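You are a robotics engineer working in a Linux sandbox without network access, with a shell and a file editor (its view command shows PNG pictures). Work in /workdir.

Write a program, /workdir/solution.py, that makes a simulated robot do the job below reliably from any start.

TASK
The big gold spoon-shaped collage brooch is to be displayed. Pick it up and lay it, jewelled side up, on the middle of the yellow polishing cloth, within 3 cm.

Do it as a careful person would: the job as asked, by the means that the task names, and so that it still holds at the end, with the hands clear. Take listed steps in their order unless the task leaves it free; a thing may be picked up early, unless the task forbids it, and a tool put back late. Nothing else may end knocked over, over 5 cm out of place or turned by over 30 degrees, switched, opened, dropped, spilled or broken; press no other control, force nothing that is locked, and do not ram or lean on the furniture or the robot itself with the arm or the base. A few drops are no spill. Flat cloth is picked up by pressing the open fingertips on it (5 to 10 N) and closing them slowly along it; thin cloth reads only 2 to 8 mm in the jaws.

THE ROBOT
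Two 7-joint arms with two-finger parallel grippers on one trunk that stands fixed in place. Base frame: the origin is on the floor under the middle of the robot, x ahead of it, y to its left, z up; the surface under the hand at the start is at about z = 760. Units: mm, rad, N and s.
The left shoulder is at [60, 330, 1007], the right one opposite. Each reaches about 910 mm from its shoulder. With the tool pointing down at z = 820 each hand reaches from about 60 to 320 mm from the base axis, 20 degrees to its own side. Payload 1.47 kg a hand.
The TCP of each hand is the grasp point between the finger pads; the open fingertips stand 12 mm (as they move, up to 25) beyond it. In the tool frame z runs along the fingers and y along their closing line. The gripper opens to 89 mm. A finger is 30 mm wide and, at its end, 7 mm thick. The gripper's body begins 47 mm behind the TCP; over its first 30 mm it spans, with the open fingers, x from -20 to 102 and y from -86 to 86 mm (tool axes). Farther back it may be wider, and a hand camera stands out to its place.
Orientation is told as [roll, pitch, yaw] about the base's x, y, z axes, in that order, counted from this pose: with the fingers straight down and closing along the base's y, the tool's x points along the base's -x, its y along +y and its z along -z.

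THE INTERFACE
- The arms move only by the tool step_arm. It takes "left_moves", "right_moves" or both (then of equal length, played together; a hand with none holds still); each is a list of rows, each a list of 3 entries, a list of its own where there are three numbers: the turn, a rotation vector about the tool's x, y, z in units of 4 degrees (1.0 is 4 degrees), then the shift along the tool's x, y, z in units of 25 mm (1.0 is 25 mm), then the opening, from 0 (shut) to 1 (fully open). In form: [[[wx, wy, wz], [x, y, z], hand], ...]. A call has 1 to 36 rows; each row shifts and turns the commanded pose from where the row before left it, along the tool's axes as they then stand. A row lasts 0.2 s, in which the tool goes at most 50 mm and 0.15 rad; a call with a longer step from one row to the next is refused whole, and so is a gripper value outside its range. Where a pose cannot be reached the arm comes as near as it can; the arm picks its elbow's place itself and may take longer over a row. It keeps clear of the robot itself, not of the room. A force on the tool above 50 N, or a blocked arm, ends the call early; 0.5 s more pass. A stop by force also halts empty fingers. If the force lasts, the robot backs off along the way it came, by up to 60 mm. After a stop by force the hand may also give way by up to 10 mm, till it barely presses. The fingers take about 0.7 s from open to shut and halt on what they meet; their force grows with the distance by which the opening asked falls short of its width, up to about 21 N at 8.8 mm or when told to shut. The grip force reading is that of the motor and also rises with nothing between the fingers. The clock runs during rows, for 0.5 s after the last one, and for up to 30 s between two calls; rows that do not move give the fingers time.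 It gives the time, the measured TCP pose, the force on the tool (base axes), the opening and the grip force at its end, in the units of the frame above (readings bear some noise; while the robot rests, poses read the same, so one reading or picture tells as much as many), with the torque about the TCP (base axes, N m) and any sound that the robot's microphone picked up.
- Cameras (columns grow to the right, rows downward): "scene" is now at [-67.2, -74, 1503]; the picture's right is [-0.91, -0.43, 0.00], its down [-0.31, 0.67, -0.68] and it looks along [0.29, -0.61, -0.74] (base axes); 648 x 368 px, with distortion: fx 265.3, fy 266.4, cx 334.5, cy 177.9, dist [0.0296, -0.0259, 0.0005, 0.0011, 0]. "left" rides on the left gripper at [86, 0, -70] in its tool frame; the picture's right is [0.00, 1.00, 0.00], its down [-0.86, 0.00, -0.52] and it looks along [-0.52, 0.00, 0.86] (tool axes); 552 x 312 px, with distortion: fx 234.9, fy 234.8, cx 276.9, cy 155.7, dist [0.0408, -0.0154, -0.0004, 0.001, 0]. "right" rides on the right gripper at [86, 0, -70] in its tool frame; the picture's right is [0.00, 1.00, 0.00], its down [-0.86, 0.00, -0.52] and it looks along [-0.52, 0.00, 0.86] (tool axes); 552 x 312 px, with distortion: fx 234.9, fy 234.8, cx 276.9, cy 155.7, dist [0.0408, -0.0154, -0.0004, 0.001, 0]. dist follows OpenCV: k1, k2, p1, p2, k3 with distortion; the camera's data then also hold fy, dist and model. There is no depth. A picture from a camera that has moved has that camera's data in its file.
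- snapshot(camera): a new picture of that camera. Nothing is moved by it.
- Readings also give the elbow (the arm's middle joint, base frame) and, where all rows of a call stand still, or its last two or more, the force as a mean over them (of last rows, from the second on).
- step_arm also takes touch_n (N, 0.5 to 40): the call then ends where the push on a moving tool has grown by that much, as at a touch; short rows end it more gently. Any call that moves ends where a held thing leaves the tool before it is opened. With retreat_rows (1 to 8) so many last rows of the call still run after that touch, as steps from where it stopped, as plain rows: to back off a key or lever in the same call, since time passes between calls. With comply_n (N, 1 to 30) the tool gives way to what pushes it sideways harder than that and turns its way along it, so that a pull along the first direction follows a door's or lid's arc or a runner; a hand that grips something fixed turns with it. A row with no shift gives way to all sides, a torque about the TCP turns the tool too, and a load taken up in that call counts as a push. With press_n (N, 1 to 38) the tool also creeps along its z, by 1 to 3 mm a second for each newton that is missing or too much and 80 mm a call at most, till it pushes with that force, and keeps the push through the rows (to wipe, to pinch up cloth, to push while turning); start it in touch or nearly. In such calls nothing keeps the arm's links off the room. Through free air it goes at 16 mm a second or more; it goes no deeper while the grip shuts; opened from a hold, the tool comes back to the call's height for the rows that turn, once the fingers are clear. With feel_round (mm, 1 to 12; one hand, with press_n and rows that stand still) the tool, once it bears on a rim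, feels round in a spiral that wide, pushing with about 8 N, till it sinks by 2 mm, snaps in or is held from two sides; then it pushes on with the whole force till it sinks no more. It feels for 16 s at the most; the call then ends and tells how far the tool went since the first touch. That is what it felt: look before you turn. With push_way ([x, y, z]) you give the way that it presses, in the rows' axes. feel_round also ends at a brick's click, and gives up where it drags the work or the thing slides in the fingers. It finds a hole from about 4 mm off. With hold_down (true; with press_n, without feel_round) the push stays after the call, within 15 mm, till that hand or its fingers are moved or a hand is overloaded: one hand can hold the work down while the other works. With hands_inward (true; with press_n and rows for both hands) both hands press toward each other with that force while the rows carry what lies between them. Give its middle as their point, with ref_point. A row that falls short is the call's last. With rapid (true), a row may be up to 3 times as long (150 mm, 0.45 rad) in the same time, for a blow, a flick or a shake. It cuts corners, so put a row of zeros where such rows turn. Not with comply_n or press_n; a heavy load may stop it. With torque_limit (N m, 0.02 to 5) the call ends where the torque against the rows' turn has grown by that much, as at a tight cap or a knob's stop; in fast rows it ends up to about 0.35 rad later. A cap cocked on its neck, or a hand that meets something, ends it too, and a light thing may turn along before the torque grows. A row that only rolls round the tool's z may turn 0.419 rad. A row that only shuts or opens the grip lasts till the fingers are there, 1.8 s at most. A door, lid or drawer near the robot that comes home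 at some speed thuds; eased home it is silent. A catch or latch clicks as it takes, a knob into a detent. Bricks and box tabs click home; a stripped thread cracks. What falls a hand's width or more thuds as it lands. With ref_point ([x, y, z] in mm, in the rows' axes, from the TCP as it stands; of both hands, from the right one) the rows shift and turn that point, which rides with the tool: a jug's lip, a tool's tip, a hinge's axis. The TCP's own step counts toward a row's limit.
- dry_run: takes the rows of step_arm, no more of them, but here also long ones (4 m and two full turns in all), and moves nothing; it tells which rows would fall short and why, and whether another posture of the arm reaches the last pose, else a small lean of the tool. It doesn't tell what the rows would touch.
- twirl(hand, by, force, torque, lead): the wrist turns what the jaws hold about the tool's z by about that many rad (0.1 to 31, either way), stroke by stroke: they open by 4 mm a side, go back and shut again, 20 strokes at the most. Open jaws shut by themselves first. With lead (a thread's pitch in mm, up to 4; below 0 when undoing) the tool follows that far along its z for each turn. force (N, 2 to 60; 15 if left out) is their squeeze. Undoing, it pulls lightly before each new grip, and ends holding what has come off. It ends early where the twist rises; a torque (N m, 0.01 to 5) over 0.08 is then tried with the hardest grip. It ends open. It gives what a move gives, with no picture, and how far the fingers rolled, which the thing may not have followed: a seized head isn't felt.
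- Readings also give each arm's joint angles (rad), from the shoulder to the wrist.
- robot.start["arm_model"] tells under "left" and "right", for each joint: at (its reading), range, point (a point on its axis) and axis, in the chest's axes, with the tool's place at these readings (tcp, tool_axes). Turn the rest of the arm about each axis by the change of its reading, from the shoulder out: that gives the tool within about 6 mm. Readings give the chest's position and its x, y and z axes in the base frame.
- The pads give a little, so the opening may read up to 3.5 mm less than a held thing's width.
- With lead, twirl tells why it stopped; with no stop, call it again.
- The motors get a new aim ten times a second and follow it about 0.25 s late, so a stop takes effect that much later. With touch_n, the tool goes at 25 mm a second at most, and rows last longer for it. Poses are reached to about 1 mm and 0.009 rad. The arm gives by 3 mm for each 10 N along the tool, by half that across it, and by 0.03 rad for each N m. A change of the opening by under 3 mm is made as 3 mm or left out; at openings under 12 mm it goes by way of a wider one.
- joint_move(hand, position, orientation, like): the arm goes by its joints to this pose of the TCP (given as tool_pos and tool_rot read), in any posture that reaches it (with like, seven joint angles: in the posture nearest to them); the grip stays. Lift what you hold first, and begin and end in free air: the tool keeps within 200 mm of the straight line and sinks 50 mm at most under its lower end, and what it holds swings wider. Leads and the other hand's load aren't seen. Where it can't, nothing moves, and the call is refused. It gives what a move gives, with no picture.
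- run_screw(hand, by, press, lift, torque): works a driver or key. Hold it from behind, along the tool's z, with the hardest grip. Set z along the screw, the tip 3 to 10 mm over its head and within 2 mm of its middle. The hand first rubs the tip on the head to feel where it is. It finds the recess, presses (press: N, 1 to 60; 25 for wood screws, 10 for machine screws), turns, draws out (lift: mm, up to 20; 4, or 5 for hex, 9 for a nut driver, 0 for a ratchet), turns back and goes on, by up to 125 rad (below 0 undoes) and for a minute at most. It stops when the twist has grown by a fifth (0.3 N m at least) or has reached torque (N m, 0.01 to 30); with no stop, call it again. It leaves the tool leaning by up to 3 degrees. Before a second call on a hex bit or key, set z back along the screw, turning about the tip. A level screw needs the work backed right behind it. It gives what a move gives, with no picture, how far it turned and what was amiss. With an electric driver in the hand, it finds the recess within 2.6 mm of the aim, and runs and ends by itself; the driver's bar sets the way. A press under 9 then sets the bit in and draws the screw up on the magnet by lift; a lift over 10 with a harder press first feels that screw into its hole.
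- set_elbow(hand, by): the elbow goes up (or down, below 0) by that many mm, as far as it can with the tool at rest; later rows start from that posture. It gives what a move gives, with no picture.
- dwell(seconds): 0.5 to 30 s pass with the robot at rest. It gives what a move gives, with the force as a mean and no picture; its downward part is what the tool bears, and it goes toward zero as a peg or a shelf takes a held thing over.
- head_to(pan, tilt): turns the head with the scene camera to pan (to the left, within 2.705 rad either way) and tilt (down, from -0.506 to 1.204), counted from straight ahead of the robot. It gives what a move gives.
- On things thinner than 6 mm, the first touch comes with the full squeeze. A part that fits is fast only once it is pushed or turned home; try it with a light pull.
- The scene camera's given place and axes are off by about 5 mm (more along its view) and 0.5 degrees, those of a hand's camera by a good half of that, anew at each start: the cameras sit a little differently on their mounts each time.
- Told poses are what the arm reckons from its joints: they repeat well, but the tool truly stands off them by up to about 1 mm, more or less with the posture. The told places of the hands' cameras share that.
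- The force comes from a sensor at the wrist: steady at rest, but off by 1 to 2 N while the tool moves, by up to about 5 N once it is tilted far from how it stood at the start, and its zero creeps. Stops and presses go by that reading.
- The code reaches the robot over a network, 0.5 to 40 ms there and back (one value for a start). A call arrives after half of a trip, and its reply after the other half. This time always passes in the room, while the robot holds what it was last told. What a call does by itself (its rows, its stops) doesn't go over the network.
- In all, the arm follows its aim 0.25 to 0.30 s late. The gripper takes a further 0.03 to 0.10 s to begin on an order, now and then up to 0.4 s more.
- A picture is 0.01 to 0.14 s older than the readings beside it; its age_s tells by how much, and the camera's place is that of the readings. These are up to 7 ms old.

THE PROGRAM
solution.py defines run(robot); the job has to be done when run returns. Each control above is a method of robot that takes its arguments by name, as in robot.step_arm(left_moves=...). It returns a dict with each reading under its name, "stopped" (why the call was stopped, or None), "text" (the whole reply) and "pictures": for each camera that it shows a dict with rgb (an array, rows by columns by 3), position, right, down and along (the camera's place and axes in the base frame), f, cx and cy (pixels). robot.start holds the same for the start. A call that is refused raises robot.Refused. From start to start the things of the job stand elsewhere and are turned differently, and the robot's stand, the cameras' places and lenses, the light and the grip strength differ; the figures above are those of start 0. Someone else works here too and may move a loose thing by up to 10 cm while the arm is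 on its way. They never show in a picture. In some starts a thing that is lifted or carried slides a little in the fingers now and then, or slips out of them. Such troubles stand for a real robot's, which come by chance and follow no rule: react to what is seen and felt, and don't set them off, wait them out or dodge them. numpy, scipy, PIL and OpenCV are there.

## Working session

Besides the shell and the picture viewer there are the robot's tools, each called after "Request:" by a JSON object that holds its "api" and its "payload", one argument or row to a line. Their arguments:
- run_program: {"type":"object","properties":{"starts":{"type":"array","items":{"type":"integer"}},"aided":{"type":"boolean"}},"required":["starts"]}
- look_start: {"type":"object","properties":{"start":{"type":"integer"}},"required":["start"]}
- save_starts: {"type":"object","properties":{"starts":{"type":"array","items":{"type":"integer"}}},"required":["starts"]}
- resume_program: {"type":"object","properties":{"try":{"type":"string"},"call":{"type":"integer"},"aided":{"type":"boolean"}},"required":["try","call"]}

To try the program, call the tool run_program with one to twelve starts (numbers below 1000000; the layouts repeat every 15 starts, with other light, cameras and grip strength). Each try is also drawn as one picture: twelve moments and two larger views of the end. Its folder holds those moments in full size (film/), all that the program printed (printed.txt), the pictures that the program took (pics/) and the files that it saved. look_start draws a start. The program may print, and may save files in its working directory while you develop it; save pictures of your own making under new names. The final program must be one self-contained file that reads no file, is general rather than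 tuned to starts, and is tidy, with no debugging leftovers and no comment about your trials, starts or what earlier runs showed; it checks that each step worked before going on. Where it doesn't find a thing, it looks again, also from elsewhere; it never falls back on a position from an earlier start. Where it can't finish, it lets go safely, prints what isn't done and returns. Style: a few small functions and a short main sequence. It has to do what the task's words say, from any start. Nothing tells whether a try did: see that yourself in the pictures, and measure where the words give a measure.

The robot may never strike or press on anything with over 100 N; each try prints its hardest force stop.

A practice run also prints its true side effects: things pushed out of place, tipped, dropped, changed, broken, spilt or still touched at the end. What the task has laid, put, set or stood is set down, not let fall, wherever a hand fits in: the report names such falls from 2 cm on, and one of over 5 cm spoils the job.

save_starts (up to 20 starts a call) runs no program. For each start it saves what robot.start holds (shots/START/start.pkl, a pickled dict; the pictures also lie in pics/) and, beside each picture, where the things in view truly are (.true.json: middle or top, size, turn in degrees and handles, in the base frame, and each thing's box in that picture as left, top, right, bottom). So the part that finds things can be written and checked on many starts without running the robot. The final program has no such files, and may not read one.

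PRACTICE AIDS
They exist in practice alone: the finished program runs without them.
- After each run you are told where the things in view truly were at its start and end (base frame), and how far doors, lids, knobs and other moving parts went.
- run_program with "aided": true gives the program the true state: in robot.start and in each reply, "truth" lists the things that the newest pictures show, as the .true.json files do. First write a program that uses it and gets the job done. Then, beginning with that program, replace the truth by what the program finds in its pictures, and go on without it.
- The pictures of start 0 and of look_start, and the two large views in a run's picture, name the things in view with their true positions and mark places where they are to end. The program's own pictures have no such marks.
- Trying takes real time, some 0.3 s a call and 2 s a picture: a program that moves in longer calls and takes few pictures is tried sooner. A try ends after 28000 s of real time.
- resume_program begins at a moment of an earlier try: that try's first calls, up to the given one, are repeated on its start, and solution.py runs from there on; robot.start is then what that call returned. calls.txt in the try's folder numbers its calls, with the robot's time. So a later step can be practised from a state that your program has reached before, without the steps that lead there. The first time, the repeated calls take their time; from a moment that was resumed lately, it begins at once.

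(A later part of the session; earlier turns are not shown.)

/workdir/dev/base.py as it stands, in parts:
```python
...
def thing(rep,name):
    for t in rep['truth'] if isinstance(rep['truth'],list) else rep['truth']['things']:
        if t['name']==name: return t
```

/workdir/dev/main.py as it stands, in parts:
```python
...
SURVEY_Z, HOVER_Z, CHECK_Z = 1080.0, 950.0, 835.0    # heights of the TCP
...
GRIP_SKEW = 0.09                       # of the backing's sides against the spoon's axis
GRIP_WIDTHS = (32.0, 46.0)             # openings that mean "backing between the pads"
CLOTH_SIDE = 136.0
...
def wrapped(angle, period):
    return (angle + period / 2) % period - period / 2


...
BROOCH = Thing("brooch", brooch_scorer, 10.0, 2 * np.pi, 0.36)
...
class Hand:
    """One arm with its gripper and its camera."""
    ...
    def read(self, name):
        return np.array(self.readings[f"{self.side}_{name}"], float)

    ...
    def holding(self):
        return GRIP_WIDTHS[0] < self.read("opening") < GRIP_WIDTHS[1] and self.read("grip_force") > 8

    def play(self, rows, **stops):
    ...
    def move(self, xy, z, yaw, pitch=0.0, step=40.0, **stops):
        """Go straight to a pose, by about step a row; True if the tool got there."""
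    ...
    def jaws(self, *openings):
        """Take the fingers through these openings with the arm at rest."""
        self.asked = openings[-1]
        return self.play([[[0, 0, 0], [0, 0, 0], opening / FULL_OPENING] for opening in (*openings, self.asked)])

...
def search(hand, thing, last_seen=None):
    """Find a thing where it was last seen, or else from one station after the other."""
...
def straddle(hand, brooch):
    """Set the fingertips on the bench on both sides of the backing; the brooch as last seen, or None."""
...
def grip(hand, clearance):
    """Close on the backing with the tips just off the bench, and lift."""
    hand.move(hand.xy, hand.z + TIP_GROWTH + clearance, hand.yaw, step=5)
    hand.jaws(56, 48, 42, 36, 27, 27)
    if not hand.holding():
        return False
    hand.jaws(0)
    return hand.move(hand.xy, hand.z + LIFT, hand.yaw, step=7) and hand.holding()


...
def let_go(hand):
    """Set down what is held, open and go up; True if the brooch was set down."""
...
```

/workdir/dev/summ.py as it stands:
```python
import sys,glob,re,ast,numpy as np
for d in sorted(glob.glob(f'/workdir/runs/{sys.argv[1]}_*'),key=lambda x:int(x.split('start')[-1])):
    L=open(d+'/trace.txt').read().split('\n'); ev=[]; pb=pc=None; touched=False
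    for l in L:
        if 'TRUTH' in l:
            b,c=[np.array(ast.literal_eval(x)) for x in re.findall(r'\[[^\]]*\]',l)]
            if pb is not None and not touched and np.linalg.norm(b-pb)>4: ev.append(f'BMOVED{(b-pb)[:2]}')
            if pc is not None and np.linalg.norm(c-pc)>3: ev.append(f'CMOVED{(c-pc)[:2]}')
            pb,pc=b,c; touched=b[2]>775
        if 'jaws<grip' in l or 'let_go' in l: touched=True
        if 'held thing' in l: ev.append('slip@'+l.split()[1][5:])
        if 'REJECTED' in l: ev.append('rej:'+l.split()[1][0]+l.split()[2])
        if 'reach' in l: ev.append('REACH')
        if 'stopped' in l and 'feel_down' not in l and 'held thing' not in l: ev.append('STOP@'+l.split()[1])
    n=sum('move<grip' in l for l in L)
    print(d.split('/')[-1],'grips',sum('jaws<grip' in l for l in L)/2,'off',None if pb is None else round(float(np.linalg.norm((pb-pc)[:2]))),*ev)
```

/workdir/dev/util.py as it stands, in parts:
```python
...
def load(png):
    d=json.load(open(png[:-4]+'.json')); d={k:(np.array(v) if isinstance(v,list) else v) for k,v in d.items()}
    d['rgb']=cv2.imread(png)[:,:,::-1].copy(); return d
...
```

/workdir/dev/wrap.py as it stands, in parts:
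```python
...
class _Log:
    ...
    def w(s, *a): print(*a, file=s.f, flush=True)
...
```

Request:
{"api": "run_program", "payload": {
  "starts": [37,34,35],
  "aided": true
}}

```text
start 37: the program ran to its end; ended at 299 s after 143 calls; force stops 0; side effects: none; picture: runs/011_start37/film.png
truly, at the start (base frame, mm): spoon brooch middle [525.0, -415.0, 770.0], turned -90.0 degrees; polishing cloth middle [350.0, -401.0, 761.0], its own corners [[272.0, -337.0, 761.0], [286.0, -475.0, 761.0], [424.0, -460.0, 761.0], [409.0, -322.0, 761.0]], 94% lying open; wood blank middle [500.0, 0.0, 763.0], turned -87.0 degrees; sponge middle [600.0, 20.0, 776.0]; wood blank middle [500.0, 110.0, 763.0], turned -94.0 degrees; brooch base middle [500.0, -655.0, 761.0], turned -90.0 degrees; cement box flap middle [670.0, -154.0, 772.0], turned to -0.0 degrees (shut 0.0, open 150.0); epoxy resin bottle cap middle [731.0, -448.0, 871.0], turned -88.0 degrees; crystal cluster middle [624.0, -290.0, 765.0], turned -90.0 degrees; cement box middle [717.0, -178.0, 784.0], turned -27.0 degrees; cabochon middle [601.0, -662.0, 768.0], turned -162.0 degrees; paper sheet middle [630.0, -352.0, 760.0], its own corners [[491.0, -174.0, 760.0], [491.0, -530.0, 760.0], [770.0, -530.0, 760.0], [770.0, -174.0, 760.0]], 100% lying open; glue brush middle [685.0, 80.0, 765.0], turned -82.0 degrees; brooch base middle [503.0, -735.0, 761.0], turned -77.0 degrees; glue jar lid middle [770.0, -237.0, 838.0], turned -52.0 degrees; epoxy resin bottle middle [731.0, -448.0, 818.0], turned -88.0 degrees
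truly, at the end (base frame, mm): spoon brooch middle [528.0, -421.0, 770.0], turned -99.0 degrees; polishing cloth middle [350.0, -401.0, 761.0], its own corners [[272.0, -337.0, 761.0], [286.0, -475.0, 761.0], [424.0, -460.0, 761.0], [409.0, -322.0, 761.0]], 94% lying open; epoxy resin bottle cap middle [731.0, -448.0, 871.0], turned -88.0 degrees; paper sheet middle [630.0, -352.0, 760.0], its own corners [[491.0, -174.0, 760.0], [490.0, -530.0, 760.0], [770.0, -530.0, 760.0], [770.0, -174.0, 760.0]], 100% lying open; epoxy resin bottle middle [731.0, -448.0, 818.0], turned -88.0 degrees; crystal cluster middle [624.0, -289.0, 765.0], turned -90.0 degrees; craft glue tube cap middle [724.0, -323.0, 782.0], turned -87.0 degrees; bead glue tube cap middle [736.0, -376.0, 770.0], turned -96.0 degrees; bead glue tube middle [776.0, -380.0, 766.0], turned -96.0 degrees; brooch base middle [500.0, -655.0, 761.0], turned -90.0 degrees; cabochon middle [601.0, -662.0, 768.0], turned -162.0 degrees; glue jar lid middle [770.0, -236.0, 838.0], turned -52.0 degrees; craft glue tube middle [795.0, -318.0, 771.0], turned -87.0 degrees; metal leaf middle [652.0, -670.0, 767.0], turned 143.0 degrees; white glue jar middle [770.0, -236.0, 801.0], turned -52.0 degrees; ring middle [704.0, -664.0, 767.0], turned 148.0 degrees
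truly, parts that move: cement box flap turns from 0 (shut) to 150 (open) degrees: -0 at the start, -0 to -0 on the way, -0 at the end
c=0 ok=True open=38.5 F=26.5 M=[-0.05  0.01 -0.02] 38.5/26.8 38.5/26.8 38.5/26.4 M=[-0.03  0.03  0.  ]
c=0 ok=True open=38.5 F=26.5 M=[-0.02  0.02 -0.01] 38.5/26.5 38.5/26.8 38.5/26.7 M=[-0.04 -0.02 -0.01]
c=2 ok=True open=38.0 F=25.8 M=[-0.01 -0.05 -0.01] 38.0/25.5 38.0/26.6 38.0/26.2 M=[-0.03 -0.05  0.  ]
c=4 ok=True open=37.7 F=25.6 M=[-0.08 -0.01 -0.01] 32.8/27.3 32.8/26.9 32.8/26.9 M=[-0.02 -0.08  0.  ]
c=6 ok=True open=33.5 F=26.5 M=[-0.02 -0.08 -0.01] 33.5/27.5 33.5/27.4 33.5/27.3 M=[-0.04 -0.09  0.  ]
c=8 ok=True open=33.5 F=27.2 M=[-0.03 -0.1  -0.01] 33.5/27.6 33.5/27.2 33.5/27.0 M=[-0.05 -0.1   0.  ]
c=0 ok=True open=38.5 F=27.8 M=[-0.02 -0.04 -0.01] 38.5/27.3 38.5/27.8 38.5/27.5 M=[-0.04 -0.06  0.  ]

start 34: the program ran to its end; ended at 303 s after 143 calls; force stops 0; side effects: none; picture: runs/011_start34/film.png
truly, at the start (base frame, mm): spoon brooch middle [509.0, -95.0, 770.0], turned -90.0 degrees; polishing cloth middle [350.0, -301.0, 761.0], its own corners [[272.0, -237.0, 761.0], [286.0, -375.0, 761.0], [424.0, -360.0, 761.0], [409.0, -222.0, 761.0]], 94% lying open; sponge middle [600.0, 120.0, 776.0]; wood blank middle [500.0, 100.0, 763.0], turned -87.0 degrees; cement box flap middle [670.0, -54.0, 771.0], turned to -0.0 degrees (shut 0.0, open 150.0); brooch base middle [500.0, -555.0, 761.0], turned -90.0 degrees; wood blank middle [500.0, 210.0, 763.0], turned -94.0 degrees; cement box middle [717.0, -78.0, 783.0], turned -27.0 degrees; brooch base middle [503.0, -635.0, 761.0], turned -77.0 degrees; glue brush middle [685.0, 180.0, 765.0], turned -82.0 degrees; glue jar lid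 middle [770.0, -137.0, 838.0], turned -52.0 degrees; cabochon middle [601.0, -562.0, 768.0], turned -162.0 degrees; crystal cluster middle [624.0, -190.0, 765.0], turned -90.0 degrees; metal leaf middle [598.0, -615.0, 767.0], turned 66.0 degrees; white glue jar middle [770.0, -137.0, 801.0], turned -52.0 degrees; brooch base middle [506.0, -715.0, 761.0], turned -64.0 degrees
truly, at the end (base frame, mm): spoon brooch middle [496.0, -79.0, 770.0], turned -79.0 degrees; polishing cloth middle [350.0, -301.0, 761.0], its own corners [[272.0, -237.0, 761.0], [286.0, -375.0, 761.0], [424.0, -360.0, 761.0], [409.0, -222.0, 761.0]], 94% lying open; cement box flap middle [670.0, -56.0, 772.0], turned to 0.0 degrees (shut 0.0, open 150.0); crystal cluster middle [624.0, -190.0, 765.0], turned -90.0 degrees; wood blank middle [500.0, 100.0, 763.0], turned -87.0 degrees; cement box middle [717.0, -79.0, 783.0], turned -26.0 degrees; sponge middle [600.0, 120.0, 776.0]; paper sheet middle [630.0, -252.0, 760.0], its own corners [[491.0, -74.0, 760.0], [491.0, -430.0, 760.0], [770.0, -430.0, 760.0], [770.0, -74.0, 760.0]], 100% lying open; glue jar lid middle [770.0, -137.0, 838.0], turned -52.0 degrees; white glue jar middle [770.0, -137.0, 801.0], turned -52.0 degrees; craft glue tube cap middle [724.0, -223.0, 782.0], turned -87.0 degrees; wood blank middle [500.0, 210.0, 763.0], turned -94.0 degrees; glue brush middle [685.0, 180.0, 765.0], turned -82.0 degrees; bead glue tube cap middle [736.0, -276.0, 770.0], turned -96.0 degrees; craft glue tube middle [795.0, -218.0, 771.0], turned -87.0 degrees; epoxy resin bottle cap middle [731.0, -348.0, 871.0], turned -88.0 degrees
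truly, parts that move: cement box flap turns from 0 (shut) to 150 (open) degrees: -0 at the start, -0 to -0 on the way, 0 at the end
c=0 ok=True open=38.4 F=18.8 M=[0.03 0.02 0.  ] 38.4/18.8 38.4/19.0 38.4/19.1 M=[0.02 0.02 0.01]
c=0 ok=True open=38.4 F=19.9 M=[0.02 0.02 0.  ] 38.4/20.2 38.4/20.2 38.4/19.8 M=[-0.02  0.04  0.  ]
c=2 ok=True open=38.1 F=18.8 M=[-0.03  0.02  0.  ] 38.1/18.9 38.1/18.3 38.1/18.9 M=[-0.03  0.05  0.01]
c=4 ok=True open=33.7 F=19.9 M=[-0.02  0.05  0.01] 33.7/19.9 33.7/19.7 33.7/19.8 M=[0.   0.01 0.01]
c=6 ok=True open=33.7 F=20.5 M=[-0.03 -0.01  0.  ] 33.7/20.2 33.7/20.1 33.7/20.1 M=[-0.08  0.01  0.01]
c=8 ok=True open=32.6 F=19.4 M=[0.01 0.   0.  ] 32.6/19.7 32.6/19.3 32.6/18.8 M=[-0.07  0.    0.  ]
c=0 ok=True open=38.1 F=19.6 M=[-0.06  0.05  0.  ] 38.1/19.6 38.1/19.5 38.1/19.4 M=[-0.07  0.04  0.  ]

start 35: the program ran to its end; ended at 285 s after 138 calls; force stops 0; side effects: spoon brooch was let fall 2 cm into its place; picture: runs/011_start35/film.png
truly, at the start (base frame, mm): spoon brooch middle [540.0, -113.0, 770.0], turned -90.0 degrees; polishing cloth middle [350.0, -301.0, 761.0], its own corners [[272.0, -237.0, 761.0], [286.0, -375.0, 761.0], [424.0, -360.0, 761.0], [409.0, -222.0, 761.0]], 94% lying open; wood blank middle [500.0, 100.0, 763.0], turned -87.0 degrees; cement box flap middle [670.0, -54.0, 771.0], turned to -0.0 degrees (shut 0.0, open 150.0); brooch base middle [500.0, -555.0, 761.0], turned -90.0 degrees; crystal cluster middle [624.0, -190.0, 765.0], turned -90.0 degrees; sponge middle [600.0, 120.0, 776.0]; cement box middle [717.0, -78.0, 783.0], turned -27.0 degrees; epoxy resin bottle cap middle [731.0, -348.0, 871.0], turned -88.0 degrees; cabochon middle [601.0, -562.0,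 768.0], turned -162.0 degrees; paper sheet middle [630.0, -252.0, 760.0], its own corners [[491.0, -74.0, 760.0], [491.0, -430.0, 760.0], [770.0, -430.0, 760.0], [770.0, -74.0, 760.0]], 100% lying open; wood blank middle [500.0, 210.0, 763.0], turned -94.0 degrees; brooch base middle [503.0, -635.0, 761.0], turned -77.0 degrees; glue jar lid middle [770.0, -137.0, 838.0], turned -52.0 degrees; epoxy resin bottle middle [731.0, -348.0, 818.0], turned -88.0 degrees; metal leaf middle [598.0, -615.0, 767.0], turned 66.0 degrees
truly, at the end (base frame, mm): spoon brooch middle [528.0, -129.0, 770.0], turned -94.0 degrees; polishing cloth middle [350.0, -301.0, 761.0], its own corners [[272.0, -237.0, 761.0], [286.0, -375.0, 761.0], [424.0, -360.0, 761.0], [409.0, -222.0, 761.0]], 94% lying open; crystal cluster middle [624.0, -190.0, 765.0], turned -90.0 degrees; cement box flap middle [670.0, -55.0, 771.0], turned to -0.0 degrees (shut 0.0, open 150.0); glue jar lid middle [770.0, -137.0, 838.0], turned -52.0 degrees; cement box middle [717.0, -78.0, 783.0], turned -27.0 degrees; paper sheet middle [630.0, -252.0, 760.0], its own corners [[491.0, -75.0, 760.0], [491.0, -430.0, 760.0], [770.0, -430.0, 760.0], [770.0, -74.0, 760.0]], 100% lying open; craft glue tube cap middle [724.0, -223.0, 782.0], turned -86.0 degrees; white glue jar middle [770.0, -137.0, 801.0], turned -52.0 degrees; wood blank middle [500.0, 100.0, 763.0], turned -87.0 degrees; sponge middle [600.0, 120.0, 776.0]; bead glue tube cap middle [736.0, -277.0, 770.0], turned -95.0 degrees; epoxy resin bottle cap middle [732.0, -348.0, 871.0], turned -88.0 degrees; craft glue tube middle [796.0, -218.0, 771.0], turned -86.0 degrees; epoxy resin bottle middle [732.0, -348.0, 818.0], turned -88.0 degrees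; bead glue tube middle [777.0, -280.0, 766.0], turned -95.0 degrees
truly, parts that move: cement box flap turns from 0 (shut) to 150 (open) degrees: -0 at the start, -0 to -0 on the way, -0 at the end
c=0 ok=True open=38.1 F=26.2 M=[ 0.06 -0.06 -0.01] 38.1/26.0 38.1/25.9 38.1/26.5 M=[0.01 0.   0.  ]
c=0 ok=True open=38.1 F=27.2 M=[ 0.02 -0.03  0.  ] 37.2/24.4 32.8/26.8 32.8/27.4 M=[-0.01  0.01  0.  ]
c=2 ok=True open=38.1 F=26.0 M=[ 0.   -0.01 -0.01] 38.1/25.3 38.1/26.0 38.1/25.5 M=[0.02 0.03 0.  ]
c=4 ok=True open=37.6 F=26.3 M=[-0.01  0.07  0.  ] 37.6/26.3 37.6/26.8 37.6/26.3 M=[-0.06  0.01  0.01]
c=6 ok=True open=33.2 F=27.6 M=[0.04 0.04 0.  ] 33.2/27.6 33.2/27.0 33.2/27.2 M=[0.01 0.02 0.01]
c=8 ok=True open=33.2 F=27.7 M=[-0.01  0.02  0.01] 33.2/27.1 33.2/27.7 33.2/27.3 M=[-0.04  0.03  0.  ]
c=0 ok=True open=38.1 F=25.7 M=[0.02 0.02 0.  ] 0.0/22.8 M=[0.02 0.05 0.  ]
```

```bash
cd /workdir && python3 - <<'EOF'
s=open('dev/main.py').read()
s=s.replace('''        return GRIP_WIDTHS[0] < self.read("opening") < GRIP_WIDTHS[1] and self.read("grip_force") > 8
''','''        """True if something keeps the jaws apart; fingers that may still be closing get time first."""
        if self.read("grip_force") < 8:
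            self.jaws(self.asked)
        return self.read("opening") > self.asked + 3
''')
s=s.replace('''    if not hand.holding():
        return False
    hand.jaws(0)
''','''    if not GRIP_WIDTHS[0] < hand.read("opening") < GRIP_WIDTHS[1]:
        return False
    hand.jaws(0)
''')
s=s.replace("GRIP_WIDTHS = (32.0, 46.0)","GRIP_WIDTHS = (31.0, 46.0)")
open('dev/main.py','w').write(s)
EOF
cat > dev/moved.py <<'EOF'
import sys,glob,pickle,numpy as np
for d in sorted(glob.glob(f'/workdir/runs/{sys.argv[1]}_*')):
    try: V=pickle.load(open(d+'/views.pkl','rb'))
    except Exception: continue
    first={}; out={}
    for v in V:
        for t in v.get('truth') or []:
            n=t['name']
            if n in('spoon brooch','brooch base','wood blank','cabochon','metal leaf','rhinestone','ring','pearl flower','bezel cup'): continue
            p=np.array(t.get('centre') or t.get('top')); first.setdefault(n,p)
            if np.linalg.norm(p-first[n])>2.5: out[n]=p-first[n]
    if out: print(d.split('/')[-1],out)
EOF
python3 dev/moved.py '0*'
```

```text
009_start17 {'mixing cup': array([ 10., -80.,   0.])}
009_start2 {'mixing cup': array([ 10., -80.,   0.]), 'epoxy resin bottle': array([0., 3., 0.]), 'epoxy resin bottle cap': array([0., 3., 0.])}
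009_start28 {'mixing cup': array([ 10., -80.,   0.])}
010_start2 {'mixing cup': array([ 10., -80.,   0.])}
010_start28 {'mixing cup': array([ 10., -80.,   0.])}
010_start30 {'mixing cup': array([ 10., -80.,   0.])}
010_start31 {'mixing cup': array([ 10., -80.,   0.])}
```

```bash
cd /workdir && cat > dev/exp_fake.py <<'EOF'

# practice-only: false sightings, as if things had been moved afterwards
_run2 = run
def run(robot):
    global _find
    real = _find
    rng = np.random.default_rng(int(abs(robot.start['pictures']['scene']['position'][0]) * 1000))
    st = dict(b=0, laid=0)
    a = rng.uniform(0, 6.28); boff = 85 * np.array([np.cos(a), np.sin(a)]); boff[0] = -abs(boff[0])
    coffs = [r * np.array([np.cos(t), np.sin(t)]) for r, t in zip((75, 55, 35, 25), rng.uniform(0, 6.28, 4))]
    def fake(thing, picture, *a, **k):
        f = real(thing, picture, *a, **k)
        z = picture['position'][2]
        if thing.name == 'brooch':
            if z < 950: st['b'] += 1
            if st['b'] == 0: f = f._replace(xy=f.xy + boff, angle=f.angle + 0.3)
        elif z < 950 and st['b'] - 2 < len(coffs):
            f = f._replace(xy=f.xy + coffs[st['b'] - 2])
        return f
    _find = fake
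    _run2(robot)
EOF
cat dev/main.py dev/wrap.py dev/exp_fake.py > solution.py
```

```text
(no output)
```

Request:
{"api": "run_program", "payload": {
  "starts": [40,41,42,44],
  "aided": true
}}

```text
start 40: the program ran to its end; ended at 209 s after 136 calls; force stops 0; side effects: none; picture: runs/012_start40/film.png
truly, at the start (base frame, mm): spoon brooch middle [439.0, -273.0, 770.0], turned -90.0 degrees; polishing cloth middle [350.0, -401.0, 761.0], its own corners [[272.0, -337.0, 761.0], [286.0, -475.0, 761.0], [424.0, -460.0, 761.0], [409.0, -322.0, 761.0]], 94% lying open; wood blank middle [500.0, 0.0, 763.0], turned -87.0 degrees; wood blank middle [500.0, 110.0, 763.0], turned -94.0 degrees; sponge middle [600.0, 20.0, 776.0]; brooch base middle [500.0, -655.0, 761.0], turned -90.0 degrees; brooch base middle [503.0, -735.0, 761.0], turned -77.0 degrees; cement box flap middle [670.0, -154.0, 771.0], turned to -0.0 degrees (shut 0.0, open 150.0); glue brush middle [685.0, 80.0, 765.0], turned -82.0 degrees; cabochon middle [601.0, -662.0, 768.0], turned -162.0 degrees; paper sheet middle [630.0, -352.0, 760.0], its own corners [[491.0, -174.0, 760.0], [491.0, -530.0, 760.0], [770.0, -530.0, 760.0], [770.0, -174.0, 760.0]], 100% lying open; epoxy resin bottle cap middle [731.0, -448.0, 871.0], turned -88.0 degrees
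truly, at the end (base frame, mm): spoon brooch middle [349.0, -402.0, 770.0], turned -63.0 degrees; polishing cloth middle [350.0, -400.0, 761.0], its own corners [[272.0, -336.0, 761.0], [286.0, -475.0, 761.0], [424.0, -460.0, 761.0], [408.0, -322.0, 761.0]], 96% lying open; paper sheet middle [630.0, -352.0, 760.0], its own corners [[491.0, -174.0, 760.0], [491.0, -530.0, 760.0], [770.0, -530.0, 760.0], [770.0, -174.0, 760.0]], 100% lying open; brooch base middle [500.0, -655.0, 761.0], turned -90.0 degrees; crystal cluster middle [624.0, -290.0, 765.0], turned -90.0 degrees; wood blank middle [500.0, 110.0, 763.0], turned -94.0 degrees; epoxy resin bottle cap middle [731.0, -448.0, 871.0], turned -88.0 degrees; brooch base middle [503.0, -735.0, 761.0], turned -77.0 degrees; epoxy resin bottle middle [731.0, -448.0, 818.0], turned -88.0 degrees; craft glue tube cap middle [724.0, -323.0, 782.0], turned -87.0 degrees; wood blank middle [500.0, 0.0, 763.0], turned -87.0 degrees; bead glue tube cap middle [736.0, -376.0, 770.0], turned -96.0 degrees; pliers middle [697.0, 318.0, 768.0], turned -85.0 degrees; sponge middle [600.0, 20.0, 776.0]; cement box flap middle [670.0, -154.0, 772.0], turned to -0.0 degrees (shut 0.0, open 150.0)
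truly, parts that move: cement box flap turns from 0 (shut) to 150 (open) degrees: -0 at the start, -0 to -0 on the way, -0 at the end
The brooch lies jewelled side up, 3 mm from the middle of the cloth.

start 41: the program ran to its end; ended at 227 s after 144 calls; force stops 0; side effects: none; picture: runs/012_start41/film.png
truly, at the start (base frame, mm): spoon brooch middle [636.0, -465.0, 770.0], turned -90.0 degrees; polishing cloth middle [400.0, -351.0, 761.0], its own corners [[322.0, -287.0, 761.0], [336.0, -425.0, 761.0], [474.0, -410.0, 761.0], [459.0, -272.0, 761.0]], 94% lying open; wood blank middle [550.0, 50.0, 763.0], turned -87.0 degrees; cement box flap middle [720.0, -104.0, 771.0], turned to -0.0 degrees (shut 0.0, open 150.0); sponge middle [650.0, 70.0, 776.0]; crystal cluster middle [674.0, -240.0, 765.0], turned -90.0 degrees; cement box middle [767.0, -128.0, 783.0], turned -27.0 degrees; wood blank middle [550.0, 160.0, 763.0], turned -94.0 degrees; glue jar lid middle [820.0, -187.0, 838.0], turned -52.0 degrees; paper sheet middle [680.0, -302.0, 760.0], its own corners [[541.0, -125.0, 760.0], [541.0, -480.0, 760.0], [820.0, -480.0, 760.0], [820.0, -125.0, 760.0]], 100% lying open; white glue jar middle [820.0, -187.0, 801.0], turned -52.0 degrees; craft glue tube cap middle [774.0, -273.0, 782.0], turned -87.0 degrees; glue brush middle [735.0, 130.0, 765.0], turned -82.0 degrees; brooch base middle [550.0, -605.0, 761.0], turned -90.0 degrees; scalloped plaque middle [857.0, -26.0, 762.0], turned -90.0 degrees; bead glue tube cap middle [786.0, -327.0, 770.0], turned -96.0 degrees
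truly, at the end (base frame, mm): spoon brooch middle [401.0, -356.0, 770.0], turned -62.0 degrees; polishing cloth middle [400.0, -351.0, 761.0], its own corners [[322.0, -287.0, 761.0], [336.0, -425.0, 761.0], [474.0, -410.0, 761.0], [459.0, -272.0, 761.0]], 95% lying open; brooch base middle [550.0, -605.0, 761.0], turned -90.0 degrees; paper sheet middle [680.0, -302.0, 760.0], its own corners [[541.0, -125.0, 760.0], [541.0, -480.0, 760.0], [820.0, -480.0, 760.0], [820.0, -125.0, 760.0]], 100% lying open; crystal cluster middle [674.0, -240.0, 765.0], turned -90.0 degrees; wood blank middle [550.0, 160.0, 763.0], turned -94.0 degrees; epoxy resin bottle cap middle [781.0, -398.0, 871.0], turned -88.0 degrees; epoxy resin bottle middle [781.0, -398.0, 818.0], turned -88.0 degrees; wood blank middle [550.0, 50.0, 763.0], turned -87.0 degrees; craft glue tube cap middle [774.0, -273.0, 782.0], turned -87.0 degrees; bead glue tube cap middle [786.0, -327.0, 770.0], turned -96.0 degrees; sponge middle [650.0, 70.0, 776.0]; cement box flap middle [720.0, -104.0, 771.0], turned to -0.0 degrees (shut 0.0, open 150.0)
truly, parts that move: cement box flap turns from 0 (shut) to 150 (open) degrees: -0 at the start, -0 to -0 on the way, -0 at the end
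The brooch lies jewelled side up, 3 mm from the middle of the cloth.

start 42: the program ran to its end; ended at 190 s after 122 calls; force stops 0; side effects: none; picture: runs/012_start42/film.png
truly, at the start (base frame, mm): spoon brooch middle [585.0, -496.0, 770.0], turned -90.0 degrees; polishing cloth middle [350.0, -401.0, 761.0], its own corners [[272.0, -337.0, 761.0], [286.0, -475.0, 761.0], [424.0, -460.0, 761.0], [409.0, -322.0, 761.0]], 94% lying open; wood blank middle [500.0, 0.0, 763.0], turned -87.0 degrees; sponge middle [600.0, 20.0, 776.0]; wood blank middle [500.0, 110.0, 763.0], turned -94.0 degrees; brooch base middle [500.0, -655.0, 761.0], turned -90.0 degrees; cement box flap middle [670.0, -154.0, 772.0], turned to -0.0 degrees (shut 0.0, open 150.0); glue brush middle [685.0, 80.0, 765.0], turned -82.0 degrees; brooch base middle [503.0, -735.0, 761.0], turned -77.0 degrees; cement box middle [717.0, -178.0, 783.0], turned -27.0 degrees; cabochon middle [601.0, -662.0, 768.0], turned -162.0 degrees; crystal cluster middle [624.0, -290.0, 765.0], turned -90.0 degrees; epoxy resin bottle cap middle [731.0, -448.0, 871.0], turned -88.0 degrees; glue jar lid middle [770.0, -237.0, 838.0], turned -52.0 degrees; metal leaf middle [598.0, -715.0, 767.0], turned 66.0 degrees; metal leaf middle [652.0, -670.0, 767.0], turned 143.0 degrees
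truly, at the end (base frame, mm): spoon brooch middle [348.0, -407.0, 770.0], turned -62.0 degrees; polishing cloth middle [350.0, -400.0, 761.0], its own corners [[271.0, -335.0, 761.0], [287.0, -475.0, 761.0], [424.0, -460.0, 761.0], [409.0, -322.0, 761.0]], 96% lying open; brooch base middle [500.0, -655.0, 761.0], turned -90.0 degrees; paper sheet middle [630.0, -352.0, 760.0], its own corners [[491.0, -175.0, 760.0], [491.0, -530.0, 760.0], [770.0, -530.0, 760.0], [770.0, -175.0, 760.0]], 100% lying open; crystal cluster middle [624.0, -290.0, 765.0], turned -90.0 degrees; wood blank middle [500.0, 110.0, 763.0], turned -94.0 degrees; epoxy resin bottle cap middle [731.0, -448.0, 871.0], turned -88.0 degrees; epoxy resin bottle middle [731.0, -448.0, 818.0], turned -88.0 degrees; craft glue tube cap middle [724.0, -323.0, 782.0], turned -87.0 degrees; wood blank middle [500.0, 0.0, 763.0], turned -87.0 degrees; bead glue tube cap middle [736.0, -377.0, 770.0], turned -96.0 degrees; pliers middle [698.0, 318.0, 768.0], turned -85.0 degrees; sponge middle [600.0, 20.0, 776.0]; cement box flap middle [670.0, -154.0, 771.0], turned to -0.0 degrees (shut 0.0, open 150.0)
truly, parts that move: cement box flap turns from 0 (shut) to 150 (open) degrees: -0 at the start, -0 to -0 on the way, -0 at the end
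The brooch lies jewelled side up, 2 mm from the middle of the cloth.

start 44: the program ran to its end; ended at 217 s after 142 calls; force stops 0; side effects: none; picture: runs/012_start44/film.png
truly, at the start (base frame, mm): spoon brooch middle [538.0, -166.0, 770.0], turned -90.0 degrees; polishing cloth middle [350.0, -351.0, 761.0], its own corners [[272.0, -287.0, 761.0], [286.0, -425.0, 761.0], [424.0, -410.0, 761.0], [409.0, -272.0, 761.0]], 94% lying open; wood blank middle [500.0, 50.0, 763.0], turned -87.0 degrees; brooch base middle [500.0, -605.0, 761.0], turned -90.0 degrees; sponge middle [600.0, 70.0, 776.0]; wood blank middle [500.0, 160.0, 763.0], turned -94.0 degrees; cement box flap middle [670.0, -104.0, 771.0], turned to -0.0 degrees (shut 0.0, open 150.0); brooch base middle [503.0, -685.0, 761.0], turned -77.0 degrees; crystal cluster middle [624.0, -240.0, 765.0], turned -90.0 degrees; cabochon middle [601.0, -612.0, 768.0], turned -162.0 degrees; cement box middle [717.0, -128.0, 783.0], turned -27.0 degrees
truly, at the end (base frame, mm): spoon brooch middle [348.0, -355.0, 770.0], turned -61.0 degrees; polishing cloth middle [350.0, -351.0, 761.0], its own corners [[272.0, -287.0, 761.0], [286.0, -425.0, 762.0], [424.0, -410.0, 761.0], [408.0, -272.0, 761.0]], 95% lying open; brooch base middle [500.0, -605.0, 761.0], turned -90.0 degrees; paper sheet middle [630.0, -302.0, 760.0], its own corners [[491.0, -125.0, 760.0], [491.0, -480.0, 760.0], [770.0, -480.0, 760.0], [770.0, -125.0, 760.0]], 100% lying open; wood blank middle [500.0, 160.0, 763.0], turned -94.0 degrees; crystal cluster middle [624.0, -240.0, 765.0], turned -90.0 degrees; epoxy resin bottle cap middle [731.0, -398.0, 871.0], turned -88.0 degrees; wood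 blank middle [500.0, 50.0, 763.0], turned -87.0 degrees; epoxy resin bottle middle [731.0, -398.0, 818.0], turned -88.0 degrees; sponge middle [600.0, 70.0, 776.0]; craft glue tube cap middle [724.0, -273.0, 782.0], turned -87.0 degrees; bead glue tube cap middle [736.0, -327.0, 770.0], turned -96.0 degrees; metal leaf middle [652.0, -620.0, 767.0], turned 143.0 degrees; pliers middle [698.0, 368.0, 768.0], turned -85.0 degrees; glue brush middle [685.0, 130.0, 765.0], turned -82.0 degrees
truly, parts that move: cement box flap turns from 0 (shut) to 150 (open) degrees: -0 at the start, -0 to -0 on the way, -0 at the end
The brooch lies jewelled side up, 3 mm from the middle of the cloth.
```

```bash
cd /workdir && python3 dev/summ.py 012; for s in 40 41 42 44; do echo; echo == $s; grep -h "FIND" runs/012_start$s/trace.txt | awk '{printf "%s:%s ", substr($2,1,1), $3}'; echo; grep "feel_down" runs/012_start$s/trace.txt | sed 's/.*, \([0-9.]*\)\] \[.*open \([0-9.]*\).*/\1(\2)/' | tr '\n' ' '; done
```

```text
012_start40 grips 5.0 off 2 slip@carry
012_start41 grips 5.0 off 5 rej:b0.23 rej:b0.34
012_start42 grips 5.0 off 7 slip@grip slip@carry
012_start44 grips 5.0 off 4

== 40
c:0.92 c:0.91 b:0.81 b:0.75 b:0.67 b:0.76 b:0.81 b:0.71 c:0.49 c:0.68 c:0.86 c:0.86 b:0.82 b:0.74 c:0.49 c:0.54 c:0.73 c:0.74 b:0.86 b:0.73 c:0.5 c:0.59 c:0.71 c:0.72 b:0.84 b:0.7 b:0.84 b:0.73 c:0.5 c:0.61 b:0.83 
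780.2(63.9) 785.5(38.4) 781.5(63.9) 788.0(38.0) 781.5(63.9) 790.5(37.5) 781.7(63.9) 781.4(63.7) 786.3(38.4) 
== 41
c:0.93 c:0.91 b:0.23 b:0.58 b:0.61 b:0.34 b:0.59 b:0.64 b:0.66 c:0.49 c:0.61 c:0.77 c:0.77 b:0.74 b:0.68 c:0.49 c:0.66 c:0.78 c:0.78 b:0.78 b:0.72 c:0.49 c:0.48 c:0.69 c:0.7 b:0.77 b:0.74 c:0.49 c:0.48 c:0.67 b:0.76 b:0.7 c:0.49 c:0.62 b:0.78 
780.9(63.9) 785.9(38.4) 781.3(63.9) 787.1(38.1) 781.6(63.6) 786.9(38.1) 781.6(63.9) 786.4(38.1) 781.3(63.6) 786.3(38.4) 
== 42
c:0.93 c:0.88 b:0.4 b:0.75 b:0.76 b:0.73 b:0.72 b:0.73 b:0.74 b:0.75 c:0.48 c:0.53 c:0.6 c:0.69 b:0.8 b:0.75 b:0.8 b:0.74 c:0.49 c:0.53 c:0.62 b:0.81 b:0.73 c:0.49 c:0.6 b:0.83 
781.4(64.1) 781.5(64.1) 785.8(38.5) 781.7(64.1) 781.6(64.1) 786.5(38.5) 781.5(64.1) 790.1(37.4) 
== 44
c:0.92 c:0.91 b:0.5 b:0.64 b:0.7 b:0.67 b:0.68 b:0.63 c:0.48 c:0.76 c:0.84 c:0.84 b:0.77 b:0.73 c:0.48 c:0.51 c:0.73 c:0.75 b:0.77 b:0.73 c:0.48 c:0.53 c:0.7 c:0.7 b:0.74 b:0.73 c:0.48 c:0.51 c:0.68 b:0.75 b:0.72 c:0.48 c:0.62 b:0.79 
781.1(64.0) 785.9(38.3) 781.3(64.0) 787.3(38.0) 781.6(64.0) 787.0(38.0) 781.7(64.0) 787.2(38.0) 781.4(64.0) 787.0(38.0) 
```

```bash
cd /workdir && cat > dev/exp_turn.py <<'EOF'

def _before(robot):
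    left, hand = Hand(robot, 'left'), Hand(robot, 'right')
    left.move((400, 260), SURVEY_Z, yaw=0.0)
    t = {x['name']: x for p in [robot.start] for x in p['truth']}
    key = tuple(np.round(np.array(t['spoon brooch']['centre'][:2]), -1).astype(int))
    plans = {(510, -480): (-0.5, (600, -350)), (510, -100): (1.6, (560, -250)), (470, -160): (2.4, (600, -280)), (520, -420): (3.6, (560, -400)), (440, -270): (-1.1, (570, -380))}
    goal, place = plans[min(plans, key=lambda k: np.hypot(k[0] - key[0], k[1] - key[1]))]
    b = None
    for _ in range(6):
        b = search(hand, BROOCH, b)
        d = wrapped(goal - b.angle, 2 * np.pi)
        if abs(d) < 0.1: break
        s = straddle(hand, b)
        if s and grip(hand, 0):
            hand.move(place, hand.z, hand.yaw, step=18)
            want = hand.yaw + d
            if want < -0.55 and hand.yaw < 0.6 and abs(d) > 1.2: want = 2.65
            if want > 2.65 and hand.yaw > 2: want = 2.8
            hand.move(place, hand.z, float(np.clip(want, -0.55, 2.8)), step=18)
            b = b._replace(xy=hand.xy)
        let_go(hand)
    print('set up at', b)
    hand.move((371, -472), 1008, 0.3)
    robot.w('=========== JOB')
    robot.start = {**hand.readings, 'pictures': robot.start['pictures']}
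EOF
cat dev/main.py dev/wrap.py dev/exp_turn.py > solution.py
```

```text
(no output)
```

Request:
{"api": "run_program", "payload": {
  "starts": [48,49,51,52,55],
  "aided": true
}}

```text
start 48: the program ran to its end; ended at 99 s after 54 calls; force stops 0; side effects: none; picture: runs/013_start48/film.png
truly, at the start (base frame, mm): spoon brooch middle [511.0, -484.0, 770.0], turned -90.0 degrees; polishing cloth middle [350.0, -351.0, 761.0], its own corners [[272.0, -287.0, 761.0], [286.0, -425.0, 761.0], [424.0, -410.0, 761.0], [409.0, -272.0, 761.0]], 94% lying open; brooch base middle [500.0, -605.0, 761.0], turned -90.0 degrees; wood blank middle [500.0, 50.0, 763.0], turned -87.0 degrees; cabochon middle [601.0, -612.0, 768.0], turned -162.0 degrees; brooch base middle [503.0, -685.0, 761.0], turned -77.0 degrees; epoxy resin bottle cap middle [731.0, -398.0, 871.0], turned -88.0 degrees; sponge middle [600.0, 70.0, 776.0]; cement box flap middle [670.0, -104.0, 771.0], turned to -0.0 degrees (shut 0.0, open 150.0); metal leaf middle [598.0, -665.0, 767.0], turned 66.0 degrees; metal leaf middle [652.0, -620.0, 767.0], turned 143.0 degrees; crystal cluster middle [624.0, -240.0, 765.0], turned -90.0 degrees; paper sheet middle [630.0, -302.0, 760.0], its own corners [[491.0, -125.0, 760.0], [491.0, -480.0, 760.0], [770.0, -480.0, 760.0], [770.0, -125.0, 760.0]], 100% lying open; epoxy resin bottle middle [731.0, -398.0, 818.0], turned -88.0 degrees; rhinestone middle [600.0, -715.0, 769.0], turned 174.0 degrees; wood blank middle [500.0, 160.0, 763.0], turned -94.0 degrees
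truly, at the end (base frame, mm): spoon brooch middle [351.0, -350.0, 770.0], turned -63.0 degrees; polishing cloth middle [350.0, -351.0, 761.0], its own corners [[272.0, -287.0, 761.0], [286.0, -425.0, 761.0], [424.0, -410.0, 761.0], [409.0, -272.0, 761.0]], 94% lying open; brooch base middle [500.0, -605.0, 761.0], turned -90.0 degrees; paper sheet middle [630.0, -302.0, 760.0], its own corners [[491.0, -125.0, 760.0], [491.0, -480.0, 760.0], [770.0, -480.0, 760.0], [770.0, -125.0, 760.0]], 100% lying open; wood blank middle [500.0, 160.0, 763.0], turned -94.0 degrees; crystal cluster middle [624.0, -240.0, 765.0], turned -90.0 degrees; epoxy resin bottle cap middle [732.0, -398.0, 871.0], turned -88.0 degrees; wood blank middle [500.0, 50.0, 763.0], turned -87.0 degrees; epoxy resin bottle middle [732.0, -398.0, 818.0], turned -88.0 degrees; sponge middle [600.0, 70.0, 776.0]; craft glue tube cap middle [724.0, -273.0, 782.0], turned -87.0 degrees; bead glue tube cap middle [736.0, -327.0, 770.0], turned -96.0 degrees; pliers middle [698.0, 368.0, 768.0], turned -85.0 degrees; cement box flap middle [670.0, -104.0, 771.0], turned to -0.0 degrees (shut 0.0, open 150.0); glue brush middle [685.0, 130.0, 765.0], turned -82.0 degrees
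truly, parts that move: cement box flap turns from 0 (shut) to 150 (open) degrees: -0 at the start, -0 to -0 on the way, -0 at the end
set up at Fit(score=0.7594915628433228, xy=array([ 586.2, -337.8]), angle=np.float64(5.759586531581287))
The brooch lies jewelled side up, 5 mm from the middle of the cloth.

start 49: the program ran to its end; ended at 94 s after 54 calls; force stops 0; side effects: none; picture: runs/013_start49/film.png
truly, at the start (base frame, mm): spoon brooch middle [509.0, -95.0, 770.0], turned -90.0 degrees; polishing cloth middle [350.0, -301.0, 761.0], its own corners [[272.0, -237.0, 761.0], [286.0, -375.0, 761.0], [424.0, -360.0, 761.0], [409.0, -222.0, 761.0]], 94% lying open; wood blank middle [500.0, 100.0, 763.0], turned -87.0 degrees; sponge middle [600.0, 120.0, 776.0]; cement box flap middle [670.0, -54.0, 771.0], turned to -0.0 degrees (shut 0.0, open 150.0); crystal cluster middle [624.0, -190.0, 765.0], turned -90.0 degrees; brooch base middle [500.0, -555.0, 761.0], turned -90.0 degrees; cement box middle [717.0, -78.0, 783.0], turned -27.0 degrees; wood blank middle [500.0, 210.0, 763.0], turned -94.0 degrees; glue jar lid middle [770.0, -137.0, 838.0], turned -52.0 degrees; paper sheet middle [630.0, -252.0, 760.0], its own corners [[491.0, -74.0, 760.0], [491.0, -430.0, 760.0], [770.0, -430.0, 760.0], [770.0, -74.0, 760.0]], 100% lying open; epoxy resin bottle cap middle [731.0, -348.0, 871.0], turned -88.0 degrees; glue brush middle [685.0, 180.0, 765.0], turned -82.0 degrees; cabochon middle [601.0, -562.0, 768.0], turned -162.0 degrees; white glue jar middle [770.0, -137.0, 801.0], turned -52.0 degrees; brooch base middle [503.0, -635.0, 761.0], turned -77.0 degrees
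truly, at the end (base frame, mm): spoon brooch middle [349.0, -305.0, 770.0], turned -61.0 degrees; polishing cloth middle [350.0, -301.0, 761.0], its own corners [[272.0, -237.0, 761.0], [286.0, -375.0, 761.0], [424.0, -360.0, 761.0], [409.0, -222.0, 761.0]], 94% lying open; wood blank middle [500.0, 210.0, 763.0], turned -94.0 degrees; brooch base middle [500.0, -555.0, 761.0], turned -90.0 degrees; paper sheet middle [630.0, -252.0, 760.0], its own corners [[491.0, -74.0, 760.0], [491.0, -430.0, 760.0], [770.0, -430.0, 760.0], [770.0, -74.0, 760.0]], 100% lying open; crystal cluster middle [624.0, -190.0, 765.0], turned -90.0 degrees; wood blank middle [500.0, 100.0, 763.0], turned -87.0 degrees; sponge middle [600.0, 120.0, 776.0]; epoxy resin bottle cap middle [732.0, -348.0, 871.0], turned -88.0 degrees; epoxy resin bottle middle [732.0, -348.0, 818.0], turned -88.0 degrees; craft glue tube cap middle [724.0, -223.0, 782.0], turned -87.0 degrees; bead glue tube cap middle [736.0, -276.0, 770.0], turned -96.0 degrees; glue brush middle [685.0, 180.0, 765.0], turned -82.0 degrees
truly, parts that move: cement box flap turns from 0 (shut) to 150 (open) degrees: -0 at the start, -0 to -0 on the way, -0 at the end
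set up at Fit(score=0.7172492742538452, xy=array([ 554. , -266.4]), angle=np.float64(1.5969762655748114))
The brooch lies jewelled side up, 3 mm from the middle of the cloth.

start 51: the program ran to its end; ended at 129 s after 71 calls; force stops 0; side effects: none; picture: runs/013_start51/film.png
truly, at the start (base frame, mm): spoon brooch middle [468.0, -164.0, 770.0], turned -90.0 degrees; polishing cloth middle [400.0, -301.0, 761.0], its own corners [[322.0, -237.0, 761.0], [336.0, -375.0, 761.0], [474.0, -360.0, 761.0], [459.0, -222.0, 761.0]], 94% lying open; wood blank middle [550.0, 100.0, 763.0], turned -87.0 degrees; sponge middle [650.0, 120.0, 776.0]; cement box flap middle [720.0, -54.0, 771.0], turned to -0.0 degrees (shut 0.0, open 150.0); wood blank middle [550.0, 210.0, 763.0], turned -94.0 degrees; crystal cluster middle [674.0, -190.0, 765.0], turned -90.0 degrees; brooch base middle [550.0, -555.0, 761.0], turned -90.0 degrees; cement box middle [767.0, -78.0, 783.0], turned -27.0 degrees; brooch base middle [553.0, -635.0, 761.0], turned -77.0 degrees; glue jar lid middle [820.0, -137.0, 838.0], turned -52.0 degrees; paper sheet middle [680.0, -252.0, 760.0], its own corners [[541.0, -75.0, 760.0], [541.0, -430.0, 760.0], [820.0, -430.0, 760.0], [820.0, -75.0, 760.0]], 100% lying open; glue brush middle [735.0, 180.0, 765.0], turned -82.0 degrees; cabochon middle [651.0, -562.0, 768.0], turned -162.0 degrees; brooch base middle [556.0, -715.0, 761.0], turned -64.0 degrees; white glue jar middle [820.0, -137.0, 801.0], turned -52.0 degrees
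truly, at the end (base frame, mm): spoon brooch middle [397.0, -303.0, 770.0], turned -63.0 degrees; polishing cloth middle [400.0, -301.0, 761.0], its own corners [[322.0, -237.0, 761.0], [336.0, -375.0, 761.0], [474.0, -360.0, 761.0], [459.0, -222.0, 761.0]], 94% lying open; brooch base middle [550.0, -555.0, 761.0], turned -90.0 degrees; paper sheet middle [680.0, -252.0, 760.0], its own corners [[540.0, -75.0, 760.0], [541.0, -430.0, 760.0], [820.0, -430.0, 760.0], [820.0, -75.0, 760.0]], 100% lying open; crystal cluster middle [674.0, -190.0, 765.0], turned -90.0 degrees; wood blank middle [550.0, 210.0, 763.0], turned -94.0 degrees; wood blank middle [550.0, 100.0, 763.0], turned -87.0 degrees; epoxy resin bottle cap middle [781.0, -348.0, 871.0], turned -88.0 degrees; brooch base middle [553.0, -635.0, 761.0], turned -77.0 degrees; epoxy resin bottle middle [781.0, -348.0, 818.0], turned -88.0 degrees; sponge middle [650.0, 120.0, 776.0]; craft glue tube cap middle [774.0, -223.0, 782.0], turned -87.0 degrees; bead glue tube cap middle [786.0, -277.0, 770.0], turned -96.0 degrees; metal leaf middle [648.0, -615.0, 767.0], turned 66.0 degrees; cement box flap middle [720.0, -55.0, 771.0], turned to -0.0 degrees (shut 0.0, open 150.0)
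truly, parts that move: cement box flap turns from 0 (shut) to 150 (open) degrees: -0 at the start, -0 to -0 on the way, -0 at the end
set up at Fit(score=0.7393172979354858, xy=array([ 603.9, -294.3]), angle=np.float64(2.417281014012146))
The brooch lies jewelled side up, 4 mm from the middle of the cloth.

start 52: the program ran to its end; ended at 135 s after 72 calls; force stops 0; side effects: none; picture: runs/013_start52/film.png
truly, at the start (base frame, mm): spoon brooch middle [525.0, -415.0, 770.0], turned -90.0 degrees; polishing cloth middle [350.0, -401.0, 761.0], its own corners [[272.0, -337.0, 761.0], [286.0, -475.0, 761.0], [424.0, -460.0, 761.0], [409.0, -322.0, 761.0]], 94% lying open; wood blank middle [500.0, 0.0, 763.0], turned -87.0 degrees; sponge middle [600.0, 20.0, 776.0]; wood blank middle [500.0, 110.0, 763.0], turned -94.0 degrees; cement box flap middle [670.0, -154.0, 772.0], turned to -0.0 degrees (shut 0.0, open 150.0); brooch base middle [500.0, -655.0, 761.0], turned -90.0 degrees; glue brush middle [685.0, 80.0, 765.0], turned -82.0 degrees; cement box middle [717.0, -178.0, 784.0], turned -27.0 degrees; brooch base middle [503.0, -735.0, 761.0], turned -77.0 degrees; crystal cluster middle [624.0, -290.0, 765.0], turned -90.0 degrees; cabochon middle [601.0, -662.0, 768.0], turned -162.0 degrees; glue jar lid middle [770.0, -237.0, 838.0], turned -52.0 degrees; metal leaf middle [598.0, -715.0, 767.0], turned 66.0 degrees; epoxy resin bottle cap middle [731.0, -448.0, 871.0], turned -88.0 degrees; white glue jar middle [770.0, -237.0, 801.0], turned -52.0 degrees
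truly, at the end (base frame, mm): spoon brooch middle [354.0, -394.0, 770.0], turned 117.0 degrees; polishing cloth middle [350.0, -401.0, 761.0], its own corners [[272.0, -337.0, 761.0], [286.0, -475.0, 761.0], [424.0, -460.0, 761.0], [409.0, -322.0, 761.0]], 94% lying open; brooch base middle [500.0, -655.0, 761.0], turned -90.0 degrees; wood blank middle [500.0, 110.0, 763.0], turned -94.0 degrees; paper sheet middle [630.0, -352.0, 760.0], its own corners [[491.0, -174.0, 760.0], [490.0, -530.0, 760.0], [770.0, -530.0, 760.0], [770.0, -175.0, 760.0]], 100% lying open; crystal cluster middle [624.0, -290.0, 765.0], turned -90.0 degrees; epoxy resin bottle cap middle [731.0, -448.0, 871.0], turned -88.0 degrees; wood blank middle [500.0, 0.0, 763.0], turned -87.0 degrees; pliers middle [698.0, 318.0, 768.0], turned -85.0 degrees; epoxy resin bottle middle [731.0, -448.0, 818.0], turned -88.0 degrees; sponge middle [600.0, 20.0, 776.0]; craft glue tube cap middle [724.0, -323.0, 782.0], turned -87.0 degrees
truly, parts that move: cement box flap turns from 0 (shut) to 150 (open) degrees: -0 at the start, -0 to -0 on the way, -0 at the end
set up at Fit(score=0.6108129620552063, xy=array([ 579.7, -394. ]), angle=np.float64(3.612831551628262))
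The brooch lies jewelled side up, 3 mm from the middle of the cloth.

start 55: the program ran to its end; ended at 144 s after 72 calls; force stops 0; side effects: none; picture: runs/013_start55/film.png
truly, at the start (base frame, mm): spoon brooch middle [439.0, -273.0, 770.0], turned -90.0 degrees; polishing cloth middle [350.0, -401.0, 761.0], its own corners [[272.0, -337.0, 761.0], [286.0, -475.0, 761.0], [424.0, -460.0, 761.0], [409.0, -322.0, 761.0]], 94% lying open; wood blank middle [500.0, 0.0, 763.0], turned -87.0 degrees; sponge middle [600.0, 20.0, 776.0]; wood blank middle [500.0, 110.0, 763.0], turned -94.0 degrees; cement box flap middle [670.0, -154.0, 771.0], turned to -0.0 degrees (shut 0.0, open 150.0); glue brush middle [685.0, 80.0, 765.0], turned -82.0 degrees; brooch base middle [500.0, -655.0, 761.0], turned -90.0 degrees; cement box middle [717.0, -178.0, 783.0], turned -27.0 degrees; crystal cluster middle [624.0, -290.0, 765.0], turned -90.0 degrees; glue jar lid middle [770.0, -237.0, 838.0], turned -52.0 degrees; brooch base middle [503.0, -735.0, 761.0], turned -77.0 degrees; cabochon middle [601.0, -662.0, 768.0], turned -162.0 degrees; epoxy resin bottle cap middle [731.0, -448.0, 871.0], turned -88.0 degrees; white glue jar middle [770.0, -237.0, 801.0], turned -52.0 degrees; scalloped plaque middle [807.0, -76.0, 762.0], turned -90.0 degrees
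truly, at the end (base frame, mm): spoon brooch middle [351.0, -401.0, 770.0], turned 118.0 degrees; polishing cloth middle [350.0, -401.0, 761.0], its own corners [[272.0, -337.0, 761.0], [286.0, -475.0, 761.0], [424.0, -460.0, 761.0], [409.0, -322.0, 761.0]], 94% lying open; brooch base middle [500.0, -655.0, 761.0], turned -90.0 degrees; wood blank middle [500.0, 110.0, 763.0], turned -94.0 degrees; paper sheet middle [630.0, -352.0, 760.0], its own corners [[491.0, -175.0, 760.0], [491.0, -530.0, 760.0], [770.0, -530.0, 760.0], [770.0, -174.0, 760.0]], 100% lying open; crystal cluster middle [624.0, -290.0, 765.0], turned -90.0 degrees; epoxy resin bottle cap middle [732.0, -448.0, 871.0], turned -88.0 degrees; wood blank middle [500.0, 0.0, 763.0], turned -87.0 degrees; epoxy resin bottle middle [732.0, -448.0, 818.0], turned -88.0 degrees; pliers middle [697.0, 318.0, 768.0], turned -85.0 degrees; sponge middle [600.0, 20.0, 776.0]; craft glue tube cap middle [724.0, -323.0, 782.0], turned -87.0 degrees
truly, parts that move: cement box flap turns from 0 (shut) to 150 (open) degrees: -0 at the start, -0 to -0 on the way, -0 at the end
set up at Fit(score=0.733165979385376, xy=array([ 568.2, -363.8]), angle=np.float64(5.183627878423159))
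The brooch lies jewelled side up, 3 mm from the middle of the cloth.
```

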